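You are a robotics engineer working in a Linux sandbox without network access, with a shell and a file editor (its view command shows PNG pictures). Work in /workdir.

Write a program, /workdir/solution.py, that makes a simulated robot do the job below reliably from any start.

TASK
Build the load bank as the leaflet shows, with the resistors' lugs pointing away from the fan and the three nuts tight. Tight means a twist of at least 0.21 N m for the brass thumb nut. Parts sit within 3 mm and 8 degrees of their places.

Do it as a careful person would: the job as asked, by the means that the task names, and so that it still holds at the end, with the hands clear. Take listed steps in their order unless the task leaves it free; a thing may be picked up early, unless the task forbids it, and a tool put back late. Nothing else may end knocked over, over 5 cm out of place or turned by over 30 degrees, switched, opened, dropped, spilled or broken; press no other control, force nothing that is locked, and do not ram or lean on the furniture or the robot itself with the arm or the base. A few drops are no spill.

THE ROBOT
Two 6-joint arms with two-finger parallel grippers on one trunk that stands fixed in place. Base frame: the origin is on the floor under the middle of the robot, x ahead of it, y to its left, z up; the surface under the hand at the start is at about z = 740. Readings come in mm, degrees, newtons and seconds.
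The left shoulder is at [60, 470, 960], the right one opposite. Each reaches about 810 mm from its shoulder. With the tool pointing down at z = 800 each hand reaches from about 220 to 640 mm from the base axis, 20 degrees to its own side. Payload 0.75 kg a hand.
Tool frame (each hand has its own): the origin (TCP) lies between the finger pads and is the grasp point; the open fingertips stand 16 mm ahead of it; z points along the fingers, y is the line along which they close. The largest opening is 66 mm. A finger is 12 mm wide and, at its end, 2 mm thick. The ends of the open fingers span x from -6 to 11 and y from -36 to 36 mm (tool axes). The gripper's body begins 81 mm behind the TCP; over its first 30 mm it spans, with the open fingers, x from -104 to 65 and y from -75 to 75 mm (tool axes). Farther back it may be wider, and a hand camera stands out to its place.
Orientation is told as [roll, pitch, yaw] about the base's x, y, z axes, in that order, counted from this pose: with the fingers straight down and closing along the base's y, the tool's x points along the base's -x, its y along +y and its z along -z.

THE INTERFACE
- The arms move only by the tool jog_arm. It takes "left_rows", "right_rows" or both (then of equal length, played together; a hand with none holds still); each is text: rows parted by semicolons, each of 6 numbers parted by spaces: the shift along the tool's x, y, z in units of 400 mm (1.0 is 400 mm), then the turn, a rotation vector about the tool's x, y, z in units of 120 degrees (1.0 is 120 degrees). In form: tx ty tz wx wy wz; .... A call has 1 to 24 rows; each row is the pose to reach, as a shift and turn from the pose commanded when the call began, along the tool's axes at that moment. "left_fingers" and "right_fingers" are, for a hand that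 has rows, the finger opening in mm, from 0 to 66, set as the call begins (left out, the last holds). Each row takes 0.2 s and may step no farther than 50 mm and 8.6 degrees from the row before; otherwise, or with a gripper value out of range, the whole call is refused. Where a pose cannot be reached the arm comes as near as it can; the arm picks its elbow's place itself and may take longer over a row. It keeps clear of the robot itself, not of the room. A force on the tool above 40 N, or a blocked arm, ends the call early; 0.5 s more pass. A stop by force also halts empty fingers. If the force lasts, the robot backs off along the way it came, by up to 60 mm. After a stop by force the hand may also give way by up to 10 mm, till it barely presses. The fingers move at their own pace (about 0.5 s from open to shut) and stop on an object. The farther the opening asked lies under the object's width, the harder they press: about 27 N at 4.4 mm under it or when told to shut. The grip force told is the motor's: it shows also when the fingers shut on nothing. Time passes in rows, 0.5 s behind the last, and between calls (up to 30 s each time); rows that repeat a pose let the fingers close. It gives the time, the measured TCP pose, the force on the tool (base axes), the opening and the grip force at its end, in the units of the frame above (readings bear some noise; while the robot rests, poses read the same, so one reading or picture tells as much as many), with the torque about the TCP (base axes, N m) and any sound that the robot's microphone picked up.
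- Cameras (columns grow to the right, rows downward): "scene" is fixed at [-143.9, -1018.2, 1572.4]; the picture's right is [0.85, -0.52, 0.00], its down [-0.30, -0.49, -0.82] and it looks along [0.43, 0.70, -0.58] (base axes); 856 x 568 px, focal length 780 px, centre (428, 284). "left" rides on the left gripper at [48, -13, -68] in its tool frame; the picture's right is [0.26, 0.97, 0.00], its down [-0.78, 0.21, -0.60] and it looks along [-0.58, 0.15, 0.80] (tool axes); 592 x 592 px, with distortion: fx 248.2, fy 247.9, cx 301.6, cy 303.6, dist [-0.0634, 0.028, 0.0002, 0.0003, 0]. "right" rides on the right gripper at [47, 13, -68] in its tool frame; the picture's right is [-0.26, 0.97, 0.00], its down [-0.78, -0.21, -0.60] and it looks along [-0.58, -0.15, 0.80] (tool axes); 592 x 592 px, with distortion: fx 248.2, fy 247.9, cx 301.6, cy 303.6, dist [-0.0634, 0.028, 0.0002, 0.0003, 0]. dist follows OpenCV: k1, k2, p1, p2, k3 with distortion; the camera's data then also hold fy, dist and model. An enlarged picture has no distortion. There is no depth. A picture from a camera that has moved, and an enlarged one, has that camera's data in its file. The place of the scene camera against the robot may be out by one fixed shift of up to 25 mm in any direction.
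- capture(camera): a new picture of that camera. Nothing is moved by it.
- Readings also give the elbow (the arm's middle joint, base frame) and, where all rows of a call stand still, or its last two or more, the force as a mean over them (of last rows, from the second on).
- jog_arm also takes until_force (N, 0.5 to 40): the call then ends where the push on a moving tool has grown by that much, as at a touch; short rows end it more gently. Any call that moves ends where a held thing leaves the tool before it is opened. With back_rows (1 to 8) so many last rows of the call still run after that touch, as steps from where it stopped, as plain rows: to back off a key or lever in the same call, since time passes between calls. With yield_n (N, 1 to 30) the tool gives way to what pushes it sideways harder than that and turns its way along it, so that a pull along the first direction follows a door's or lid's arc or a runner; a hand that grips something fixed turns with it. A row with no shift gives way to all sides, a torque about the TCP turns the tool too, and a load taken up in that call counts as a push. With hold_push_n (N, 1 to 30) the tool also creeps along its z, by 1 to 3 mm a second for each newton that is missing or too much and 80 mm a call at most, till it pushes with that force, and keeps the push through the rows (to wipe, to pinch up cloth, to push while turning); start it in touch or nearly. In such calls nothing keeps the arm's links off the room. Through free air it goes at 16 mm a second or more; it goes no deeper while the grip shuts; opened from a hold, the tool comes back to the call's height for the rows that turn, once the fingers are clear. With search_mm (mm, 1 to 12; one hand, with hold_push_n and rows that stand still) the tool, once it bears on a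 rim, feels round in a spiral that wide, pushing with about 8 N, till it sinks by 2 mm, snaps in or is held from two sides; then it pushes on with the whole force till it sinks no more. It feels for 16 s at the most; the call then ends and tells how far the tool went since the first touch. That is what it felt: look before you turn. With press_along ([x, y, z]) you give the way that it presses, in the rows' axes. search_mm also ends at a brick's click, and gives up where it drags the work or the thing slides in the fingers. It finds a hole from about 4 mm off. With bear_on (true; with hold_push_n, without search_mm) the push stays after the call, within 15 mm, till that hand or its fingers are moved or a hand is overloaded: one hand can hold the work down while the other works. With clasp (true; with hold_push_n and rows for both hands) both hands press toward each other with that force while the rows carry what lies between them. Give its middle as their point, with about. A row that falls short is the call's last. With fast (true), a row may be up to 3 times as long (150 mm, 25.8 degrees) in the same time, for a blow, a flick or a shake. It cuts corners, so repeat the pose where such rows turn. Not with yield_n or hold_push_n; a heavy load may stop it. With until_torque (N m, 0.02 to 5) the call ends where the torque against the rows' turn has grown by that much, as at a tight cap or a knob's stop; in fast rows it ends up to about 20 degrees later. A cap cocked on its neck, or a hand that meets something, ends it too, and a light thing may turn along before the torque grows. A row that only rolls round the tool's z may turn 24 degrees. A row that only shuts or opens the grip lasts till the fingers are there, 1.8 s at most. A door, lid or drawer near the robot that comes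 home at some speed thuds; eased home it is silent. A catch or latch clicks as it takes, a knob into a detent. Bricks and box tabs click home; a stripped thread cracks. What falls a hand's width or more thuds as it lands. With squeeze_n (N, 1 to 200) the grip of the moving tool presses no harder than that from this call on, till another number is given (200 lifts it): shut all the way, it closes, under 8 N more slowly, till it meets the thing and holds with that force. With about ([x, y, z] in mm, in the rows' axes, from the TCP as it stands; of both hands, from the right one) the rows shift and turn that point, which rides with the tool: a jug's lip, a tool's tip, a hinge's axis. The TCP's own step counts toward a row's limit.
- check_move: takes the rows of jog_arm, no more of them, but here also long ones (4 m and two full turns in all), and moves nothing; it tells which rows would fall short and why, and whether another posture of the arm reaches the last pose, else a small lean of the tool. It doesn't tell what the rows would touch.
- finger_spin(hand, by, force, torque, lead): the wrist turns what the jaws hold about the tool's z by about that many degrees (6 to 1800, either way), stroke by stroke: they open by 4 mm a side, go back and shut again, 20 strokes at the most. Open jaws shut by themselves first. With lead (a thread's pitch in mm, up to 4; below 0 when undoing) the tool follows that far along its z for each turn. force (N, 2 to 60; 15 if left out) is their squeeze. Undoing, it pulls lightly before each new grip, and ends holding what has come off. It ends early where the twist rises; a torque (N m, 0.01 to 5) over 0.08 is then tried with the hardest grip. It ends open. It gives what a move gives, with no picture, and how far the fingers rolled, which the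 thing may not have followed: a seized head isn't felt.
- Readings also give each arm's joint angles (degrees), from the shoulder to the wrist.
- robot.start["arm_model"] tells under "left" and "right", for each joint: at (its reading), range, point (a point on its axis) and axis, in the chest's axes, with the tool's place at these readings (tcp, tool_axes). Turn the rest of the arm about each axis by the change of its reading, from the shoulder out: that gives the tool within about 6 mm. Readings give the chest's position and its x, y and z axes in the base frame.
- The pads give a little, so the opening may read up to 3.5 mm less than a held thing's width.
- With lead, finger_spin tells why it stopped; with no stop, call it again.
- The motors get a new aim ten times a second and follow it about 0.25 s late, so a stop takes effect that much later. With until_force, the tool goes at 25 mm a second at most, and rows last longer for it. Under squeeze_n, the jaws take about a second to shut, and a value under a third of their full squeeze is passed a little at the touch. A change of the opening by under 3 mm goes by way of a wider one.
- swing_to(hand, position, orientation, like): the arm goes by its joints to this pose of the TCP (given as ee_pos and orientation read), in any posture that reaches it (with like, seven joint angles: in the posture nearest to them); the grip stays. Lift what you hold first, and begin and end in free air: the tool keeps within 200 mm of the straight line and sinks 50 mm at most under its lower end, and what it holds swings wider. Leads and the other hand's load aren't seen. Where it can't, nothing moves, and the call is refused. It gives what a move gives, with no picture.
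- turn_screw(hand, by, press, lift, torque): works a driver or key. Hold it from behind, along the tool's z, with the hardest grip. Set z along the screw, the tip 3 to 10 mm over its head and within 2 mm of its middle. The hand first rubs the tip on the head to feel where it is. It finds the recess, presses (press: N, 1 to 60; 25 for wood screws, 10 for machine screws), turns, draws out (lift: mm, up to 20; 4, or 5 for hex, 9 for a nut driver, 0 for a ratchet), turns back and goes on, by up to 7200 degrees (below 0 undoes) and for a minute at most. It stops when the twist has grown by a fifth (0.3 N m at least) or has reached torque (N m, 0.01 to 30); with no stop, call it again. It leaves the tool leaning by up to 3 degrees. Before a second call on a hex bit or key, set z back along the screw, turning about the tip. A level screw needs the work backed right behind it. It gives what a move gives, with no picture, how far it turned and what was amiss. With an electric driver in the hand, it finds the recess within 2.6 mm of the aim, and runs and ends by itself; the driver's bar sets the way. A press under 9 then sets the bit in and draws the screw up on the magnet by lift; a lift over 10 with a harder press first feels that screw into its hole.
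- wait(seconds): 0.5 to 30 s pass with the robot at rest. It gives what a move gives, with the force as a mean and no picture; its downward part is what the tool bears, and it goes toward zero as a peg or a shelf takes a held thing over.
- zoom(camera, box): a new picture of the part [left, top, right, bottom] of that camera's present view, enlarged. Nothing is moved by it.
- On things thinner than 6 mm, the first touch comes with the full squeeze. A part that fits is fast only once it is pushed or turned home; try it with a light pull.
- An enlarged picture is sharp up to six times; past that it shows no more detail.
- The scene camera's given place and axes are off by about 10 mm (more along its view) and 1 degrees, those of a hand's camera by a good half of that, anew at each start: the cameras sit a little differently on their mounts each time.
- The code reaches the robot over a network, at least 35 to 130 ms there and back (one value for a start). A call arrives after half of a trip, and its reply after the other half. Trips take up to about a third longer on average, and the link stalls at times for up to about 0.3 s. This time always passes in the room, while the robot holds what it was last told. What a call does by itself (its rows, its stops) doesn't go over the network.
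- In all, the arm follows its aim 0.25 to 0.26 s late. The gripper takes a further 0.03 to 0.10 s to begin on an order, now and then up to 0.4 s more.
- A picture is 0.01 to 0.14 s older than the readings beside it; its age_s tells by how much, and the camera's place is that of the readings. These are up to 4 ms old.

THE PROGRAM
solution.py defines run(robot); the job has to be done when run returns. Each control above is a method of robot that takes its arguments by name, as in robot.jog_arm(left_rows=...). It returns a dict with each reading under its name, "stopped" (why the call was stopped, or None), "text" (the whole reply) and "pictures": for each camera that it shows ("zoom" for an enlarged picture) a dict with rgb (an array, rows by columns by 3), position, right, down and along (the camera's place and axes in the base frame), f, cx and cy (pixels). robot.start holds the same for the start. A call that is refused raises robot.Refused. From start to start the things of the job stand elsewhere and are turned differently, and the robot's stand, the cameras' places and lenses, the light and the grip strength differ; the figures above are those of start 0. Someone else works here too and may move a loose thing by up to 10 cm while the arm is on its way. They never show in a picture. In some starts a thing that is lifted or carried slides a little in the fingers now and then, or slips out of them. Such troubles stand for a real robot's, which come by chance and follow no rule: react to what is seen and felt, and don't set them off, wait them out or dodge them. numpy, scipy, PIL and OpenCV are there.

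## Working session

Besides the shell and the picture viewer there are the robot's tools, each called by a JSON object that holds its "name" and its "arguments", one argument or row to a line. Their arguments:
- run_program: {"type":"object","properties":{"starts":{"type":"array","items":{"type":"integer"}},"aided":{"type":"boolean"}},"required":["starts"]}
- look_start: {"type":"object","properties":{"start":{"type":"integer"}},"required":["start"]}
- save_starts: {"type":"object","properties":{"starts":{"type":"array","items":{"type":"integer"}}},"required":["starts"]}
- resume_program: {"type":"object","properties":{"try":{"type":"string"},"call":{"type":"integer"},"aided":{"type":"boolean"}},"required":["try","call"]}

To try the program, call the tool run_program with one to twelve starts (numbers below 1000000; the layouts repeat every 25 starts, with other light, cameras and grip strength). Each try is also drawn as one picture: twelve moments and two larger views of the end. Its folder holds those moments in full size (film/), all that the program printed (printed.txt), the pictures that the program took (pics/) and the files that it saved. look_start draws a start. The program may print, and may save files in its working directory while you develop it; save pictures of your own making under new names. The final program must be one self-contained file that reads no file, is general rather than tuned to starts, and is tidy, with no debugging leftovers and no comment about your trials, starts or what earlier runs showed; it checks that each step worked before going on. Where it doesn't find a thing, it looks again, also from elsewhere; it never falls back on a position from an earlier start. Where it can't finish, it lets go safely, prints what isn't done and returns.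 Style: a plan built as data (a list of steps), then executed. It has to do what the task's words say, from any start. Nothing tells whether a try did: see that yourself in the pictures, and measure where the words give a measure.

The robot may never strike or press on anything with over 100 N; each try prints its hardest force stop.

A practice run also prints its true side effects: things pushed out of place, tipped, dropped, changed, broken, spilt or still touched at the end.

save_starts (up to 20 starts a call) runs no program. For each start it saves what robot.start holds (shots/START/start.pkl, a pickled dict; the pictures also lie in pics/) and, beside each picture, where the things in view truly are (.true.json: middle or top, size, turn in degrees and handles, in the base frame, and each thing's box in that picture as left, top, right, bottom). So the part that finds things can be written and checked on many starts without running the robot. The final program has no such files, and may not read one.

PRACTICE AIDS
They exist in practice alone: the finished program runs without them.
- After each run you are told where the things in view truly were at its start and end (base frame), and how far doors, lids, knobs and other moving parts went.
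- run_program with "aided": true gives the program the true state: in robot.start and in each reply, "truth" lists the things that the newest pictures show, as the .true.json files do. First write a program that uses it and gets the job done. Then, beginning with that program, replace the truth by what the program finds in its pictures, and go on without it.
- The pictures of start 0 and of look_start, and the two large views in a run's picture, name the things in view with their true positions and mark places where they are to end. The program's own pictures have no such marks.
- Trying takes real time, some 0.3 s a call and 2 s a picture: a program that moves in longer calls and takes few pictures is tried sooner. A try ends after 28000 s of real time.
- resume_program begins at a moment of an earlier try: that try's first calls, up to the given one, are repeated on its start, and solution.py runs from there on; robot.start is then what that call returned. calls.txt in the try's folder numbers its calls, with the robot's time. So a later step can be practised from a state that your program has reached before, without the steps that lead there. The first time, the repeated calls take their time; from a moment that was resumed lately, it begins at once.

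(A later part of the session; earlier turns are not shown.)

```bash
cd /workdir && python3 dev/final.py /workdir/solution.py && cp solution.py /tmp/final_034.py && python3 -c "import solution" && rm -rf __pycache__ && diff /tmp/final_032.py solution.py
```

```text
unused in pace {'twists'}
unused in runs_free {'twist'}
used once: ['run']
long: [] lines 2639
712c712,714
<         return [(BAR, spun(UPRIGHT, range(0, 180, 6)), 1.5)]
---
>         propped = min(BASE.distance(spot), PEGS.distance(BENCH.local(spot))) < 60
>         leaning = [(BAR, spun(turn(Y, 24), range(0, 360, 6)), 10)] if propped else []
>         return [(BAR, spun(UPRIGHT, range(0, 180, 6)), 1.5)] + leaning
1451c1453,1454
<         s, g = np.nonzero((down > np.cos(np.radians(68))) & (skew < 0.2) & self.kind.usable)
---
>         level = skew < (0.55 if self.kind.shape is BAR else 0.2)  # a bar may lean on something
>         s, g = np.nonzero((down > np.cos(np.radians(68))) & level & self.kind.usable)
```

{"name": "run_program", "arguments": {
  "starts": [89,92,80,95]
}}

```text
start 89: the program ran to its end; ended at 829 s after 556 calls; force stops 1, the hardest at 48 N; side effects: bank green broken; picture: runs/034_start89/film.png
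truly, at the start (base frame, mm): ceramic bush middle [601.0, -42.0, 756.0], turned -30.0 degrees; ceramic bush middle [345.0, -320.0, 758.0], turned 180.0 degrees; green resistor middle [610.0, 21.0, 793.0], turned 170.0 degrees; ceramic bush middle [319.0, -98.0, 756.0], turned 160.0 degrees; ceramic bush middle [345.0, -380.0, 758.0], turned 180.0 degrees; brown resistor middle [313.0, -528.0, 793.0], turned -37.0 degrees; ceramic bush middle [303.0, 190.0, 756.0], turned 94.0 degrees; ceramic bush middle [345.0, -440.0, 758.0], turned 180.0 degrees; black resistor middle [305.0, 247.0, 793.0], turned 156.0 degrees; red tie bar middle [545.0, 110.0, 763.0], turned -90.0 degrees; cooling fan middle [525.0, -298.0, 778.0], turned 19.0 degrees; brass thumb nut middle [391.0, 29.0, 755.0], turned -32.0 degrees; brass thumb nut middle [576.0, -216.0, 755.0], turned -72.0 degrees; brass thumb nut middle [298.0, -191.0, 755.0], turned 82.0 degrees; load bank base middle [470.0, -140.0, 818.0], turned -90.0 degrees; load bank kit board middle [445.0, -140.0, 750.0], turned -90.0 degrees
truly, at the end (base frame, mm): ceramic bush middle [449.0, -146.0, 766.0], turned -73.0 degrees; ceramic bush middle [345.0, -320.0, 758.0], turned -180.0 degrees; green resistor middle [-3772.0, -9440.0, -59962.0], turned 20.0 degrees; ceramic bush middle [445.0, -81.0, 766.0], turned -137.0 degrees; ceramic bush middle [345.0, -380.0, 758.0], turned -180.0 degrees; brown resistor middle [313.0, -528.0, 793.0], turned -37.0 degrees; ceramic bush middle [453.0, -211.0, 766.0], turned 155.0 degrees; ceramic bush middle [345.0, -440.0, 758.0], turned -180.0 degrees; black resistor middle [305.0, 247.0, 793.0], turned 156.0 degrees; red tie bar middle [545.0, 110.0, 763.0], turned -90.0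 degrees; cooling fan middle [515.0, -142.0, 788.0], turned 93.0 degrees; brass thumb nut middle [391.0, 29.0, 755.0], turned -32.0 degrees; brass thumb nut middle [576.0, -216.0, 755.0], turned -72.0 degrees; brass thumb nut middle [283.0, -190.0, 755.0], turned 29.0 degrees
fan in its pocket: the fan slipped out of the fingers; looking again
fan in its pocket: stopped in row 1 (right hand): the held thing left the tool; the comma; looking again
green resistor on the left rod: the resistor slipped out of the fingers; looking again
green resistor on the left rod: stopped in row 1 (right hand): the held thing left the tool; the comma; looking again
green resistor on the left rod: the resistor slipped out of the fingers; looking again
Giving up: a resistor cannot be found
Not done: green resistor on the left rod; brown resistor on the middle rod; black resistor on the right rod; upper bush on the left rod; upper bush on the middle rod; upper bush on the right rod; tie bar over the rods; nut tight on the left rod; nut tight on the middle rod; nut tight on the right rod

start 92: the program ran to its end; ended at 1248 s after 865 calls; force stops 0; side effects: none; picture: runs/034_start92/film.png
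truly, at the start (base frame, mm): ceramic bush middle [383.0, 141.0, 756.0], turned 80.0 degrees; ceramic bush middle [345.0, -420.0, 758.0], turned 180.0 degrees; green resistor middle [476.0, 51.0, 793.0], turned 176.0 degrees; ceramic bush middle [260.0, -196.0, 753.0], turned 154.0 degrees; ceramic bush middle [345.0, -480.0, 758.0], turned 180.0 degrees; brown resistor middle [380.0, -593.0, 793.0], turned -119.0 degrees; ceramic bush middle [317.0, 124.0, 756.0], turned -58.0 degrees; ceramic bush middle [345.0, -540.0, 758.0], turned 180.0 degrees; black resistor middle [273.0, 30.0, 793.0], turned -131.0 degrees; red tie bar middle [545.0, 10.0, 763.0], turned -90.0 degrees; cooling fan middle [604.0, -337.0, 778.0], turned 105.0 degrees; brass thumb nut middle [292.0, -494.0, 755.0], turned -5.0 degrees; brass thumb nut middle [579.0, -121.0, 755.0], turned -149.0 degrees; brass thumb nut middle [564.0, -525.0, 755.0], turned 25.0 degrees; load bank base middle [470.0, -240.0, 818.0], turned -90.0 degrees; load bank kit board middle [445.0, -240.0, 750.0], turned -90.0 degrees
truly, at the end (base frame, mm): ceramic bush middle [445.0, -305.0, 766.0], turned 166.0 degrees; ceramic bush middle [444.0, -241.0, 859.0], turned -180.0 degrees; green resistor middle [437.0, -176.0, 813.0], turned -90.0 degrees; ceramic bush middle [444.0, -176.0, 766.0], turned -92.0 degrees; brown resistor middle [438.0, -240.0, 813.0], turned -89.0 degrees; ceramic bush middle [444.0, -240.0, 766.0], turned -103.0 degrees; black resistor middle [438.0, -306.0, 813.0], turned -90.0 degrees; red tie bar middle [444.0, -240.0, 871.0], turned 91.0 degrees; cooling fan middle [510.0, -241.0, 788.0], turned 90.0 degrees; brass thumb nut middle [444.0, -240.0, 881.0], turned 26.0 degrees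; brass thumb nut middle [444.0, -305.0, 882.0], turned -20.0 degrees; load bank kit board middle [445.0, -240.0, 750.0], turned -90.0 degrees; load bank base middle [469.0, -240.0, 818.0], turned -90.0 degrees
nut tight on the left rod: the nut slipped out of the fingers; looking again
The load bank is built and its nuts are tight.

start 80: the program ran to its end; ended at 1257 s after 890 calls; force stops 0; side effects: none; picture: runs/034_start80/film.png
truly, at the start (base frame, mm): ceramic bush middle [494.0, 26.0, 756.0], turned 157.0 degrees; ceramic bush middle [345.0, -320.0, 758.0], turned 180.0 degrees; green resistor middle [407.0, 241.0, 793.0], turned 157.0 degrees; ceramic bush middle [319.0, 138.0, 756.0], turned 65.0 degrees; ceramic bush middle [345.0, -380.0, 758.0], turned 180.0 degrees; brown resistor middle [308.0, -260.0, 793.0], turned -115.0 degrees; ceramic bush middle [350.0, 197.0, 756.0], turned -105.0 degrees; ceramic bush middle [345.0, -440.0, 758.0], turned 180.0 degrees; black resistor middle [607.0, 46.0, 793.0], turned 94.0 degrees; red tie bar middle [545.0, 110.0, 763.0], turned -90.0 degrees; cooling fan middle [501.0, -293.0, 778.0], turned -138.0 degrees; brass thumb nut middle [277.0, 54.0, 755.0], turned -167.0 degrees; brass thumb nut middle [601.0, -230.0, 755.0], turned -125.0 degrees; brass thumb nut middle [499.0, -435.0, 755.0], turned -9.0 degrees; load bank base middle [470.0, -140.0, 818.0], turned -90.0 degrees; load bank kit board middle [445.0, -140.0, 750.0], turned -90.0 degrees
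truly, at the end (base frame, mm): ceramic bush middle [443.0, -141.0, 766.0], turned 60.0 degrees; ceramic bush middle [443.0, -141.0, 859.0], turned -180.0 degrees; green resistor middle [437.0, -77.0, 813.0], turned -91.0 degrees; ceramic bush middle [443.0, -76.0, 766.0], turned -38.0 degrees; brown resistor middle [436.0, -141.0, 813.0], turned -89.0 degrees; ceramic bush middle [444.0, -206.0, 766.0], turned -14.0 degrees; ceramic bush middle [443.0, -76.0, 859.0], turned 91.0 degrees; black resistor middle [438.0, -206.0, 813.0], turned -90.0 degrees; red tie bar middle [443.0, -141.0, 871.0], turned -90.0 degrees; cooling fan middle [509.0, -140.0, 788.0], turned -89.0 degrees; brass thumb nut middle [443.0, -76.0, 881.0], turned 152.0 degrees; brass thumb nut middle [444.0, -206.0, 881.0], turned -179.0 degrees; brass thumb nut middle [443.0, -141.0, 881.0], turned 14.0 degrees
The load bank is built and its nuts are tight.

start 95: the program ran to its end; ended at 1244 s after 892 calls; force stops 0; side effects: none; picture: runs/034_start95/film.png
truly, at the start (base frame, mm): ceramic bush middle [366.0, -153.0, 756.0], turned 95.0 degrees; ceramic bush middle [395.0, -470.0, 758.0], turned 180.0 degrees; green resistor middle [498.0, -119.0, 793.0], turned 156.0 degrees; ceramic bush middle [305.0, 49.0, 752.0], turned -129.0 degrees; ceramic bush middle [395.0, -530.0, 758.0], turned 180.0 degrees; brown resistor middle [364.0, -402.0, 793.0], turned -163.0 degrees; ceramic bush middle [631.0, -234.0, 756.0], turned 159.0 degrees; ceramic bush middle [395.0, -590.0, 758.0], turned 180.0 degrees; black resistor middle [540.0, -15.0, 793.0], turned -167.0 degrees; red tie bar middle [595.0, -40.0, 763.0], turned -90.0 degrees; cooling fan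 middle [457.0, -601.0, 778.0], turned -139.0 degrees; brass thumb nut middle [554.0, -456.0, 755.0], turned 96.0 degrees; brass thumb nut middle [477.0, -22.0, 755.0], turned -57.0 degrees; brass thumb nut middle [330.0, -254.0, 755.0], turned 176.0 degrees; load bank base middle [520.0, -290.0, 818.0], turned -90.0 degrees; load bank kit board middle [495.0, -290.0, 750.0], turned -90.0 degrees
truly, at the end (base frame, mm): ceramic bush middle [492.0, -225.0, 766.0], turned 96.0 degrees; ceramic bush middle [492.0, -291.0, 859.0], turned -180.0 degrees; green resistor middle [485.0, -225.0, 813.0], turned -89.0 degrees; ceramic bush middle [492.0, -290.0, 766.0], turned -121.0 degrees; brown resistor middle [486.0, -291.0, 813.0], turned -90.0 degrees; ceramic bush middle [492.0, -355.0, 766.0], turned -66.0 degrees; ceramic bush middle [492.0, -355.0, 859.0], turned -30.0 degrees; black resistor middle [485.0, -355.0, 813.0], turned -89.0 degrees; red tie bar middle [492.0, -290.0, 871.0], turned 91.0 degrees; cooling fan middle [559.0, -290.0, 788.0], turned 90.0 degrees; brass thumb nut middle [492.0, -290.0, 881.0], turned 90.0 degrees; brass thumb nut middle [493.0, -355.0, 881.0], turned -2.0 degrees; brass thumb nut middle [492.0, -225.0, 881.0], turned 77.0 degrees; load bank kit board middle [494.0, -290.0, 750.0], turned -90.0 degrees; load bank base middle [517.0, -290.0, 818.0], turned -90.0 degrees
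The load bank is built and its nuts are tight.
```

```bash
cd /workdir && cmp solution.py /tmp/final_034.py && echo "solution.py is the file last tried"; python3 - <<'E'
from PIL import Image, ImageDraw
import glob,os
S=[('033',s) for s in (66,93,70,96,72)]+[('034',s) for s in (92,80,95)]
W=Image.new('RGB',(1600,800))
for i,(r,s) in enumerate(S):
    fs=sorted(glob.glob(f'runs/{r}_start{s}/pics/*.png'),key=lambda f:int(os.path.basename(f).split('_')[0]))
    im=Image.open([f for f in fs if 'zoom' not in f][-1]).convert('RGB'); im.thumbnail((400,400)); ImageDraw.Draw(im).text((3,3),str(s),fill='yellow'); W.paste(im,(i%4*400,i//4*400))
W.save('pics/mends.png')
E
```

```text
solution.py is the file last tried
```

View /workdir/pics/mends.png

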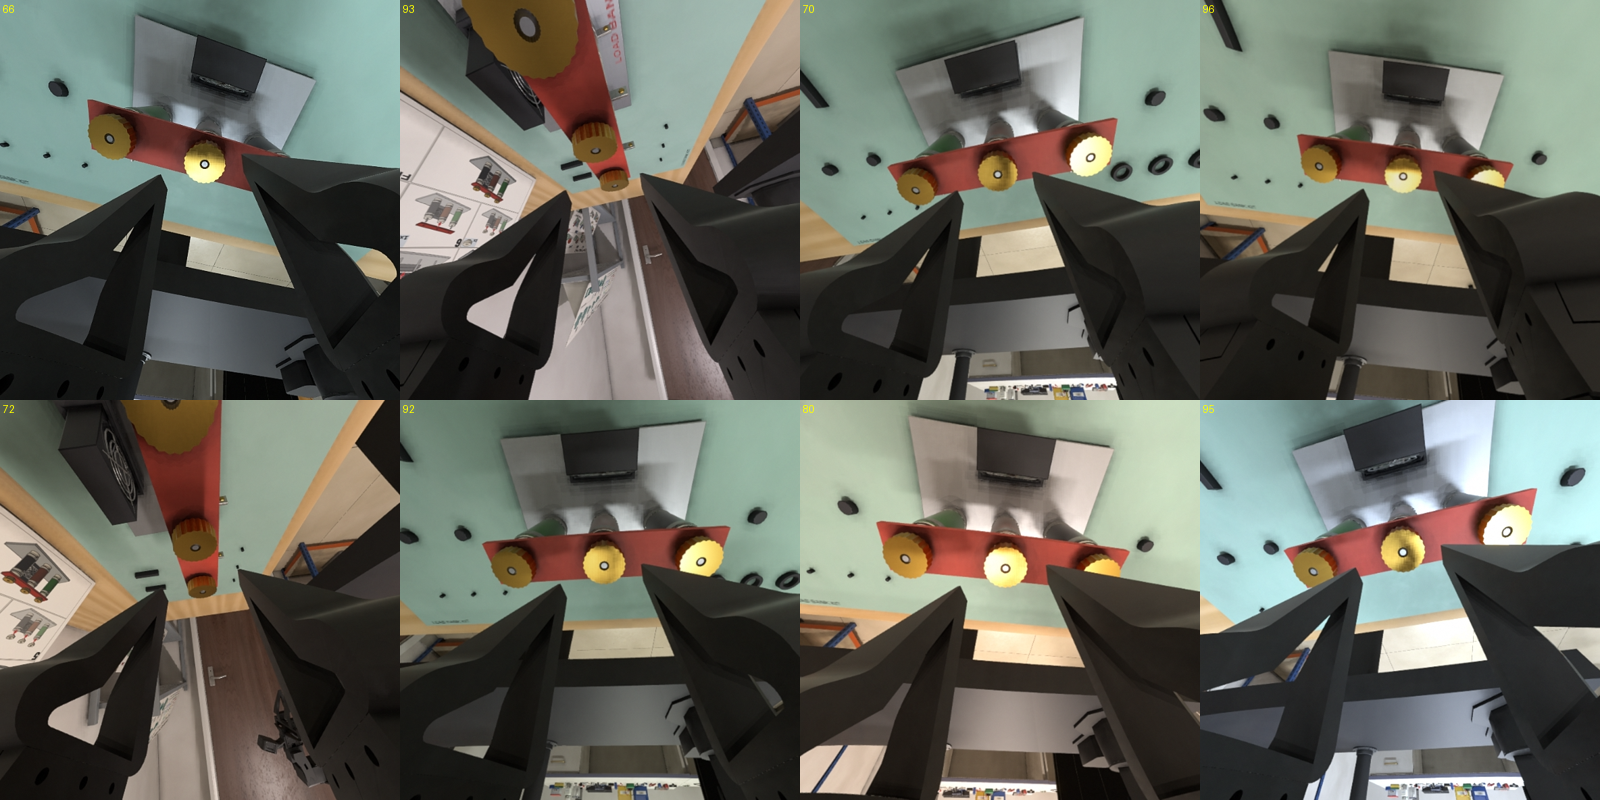

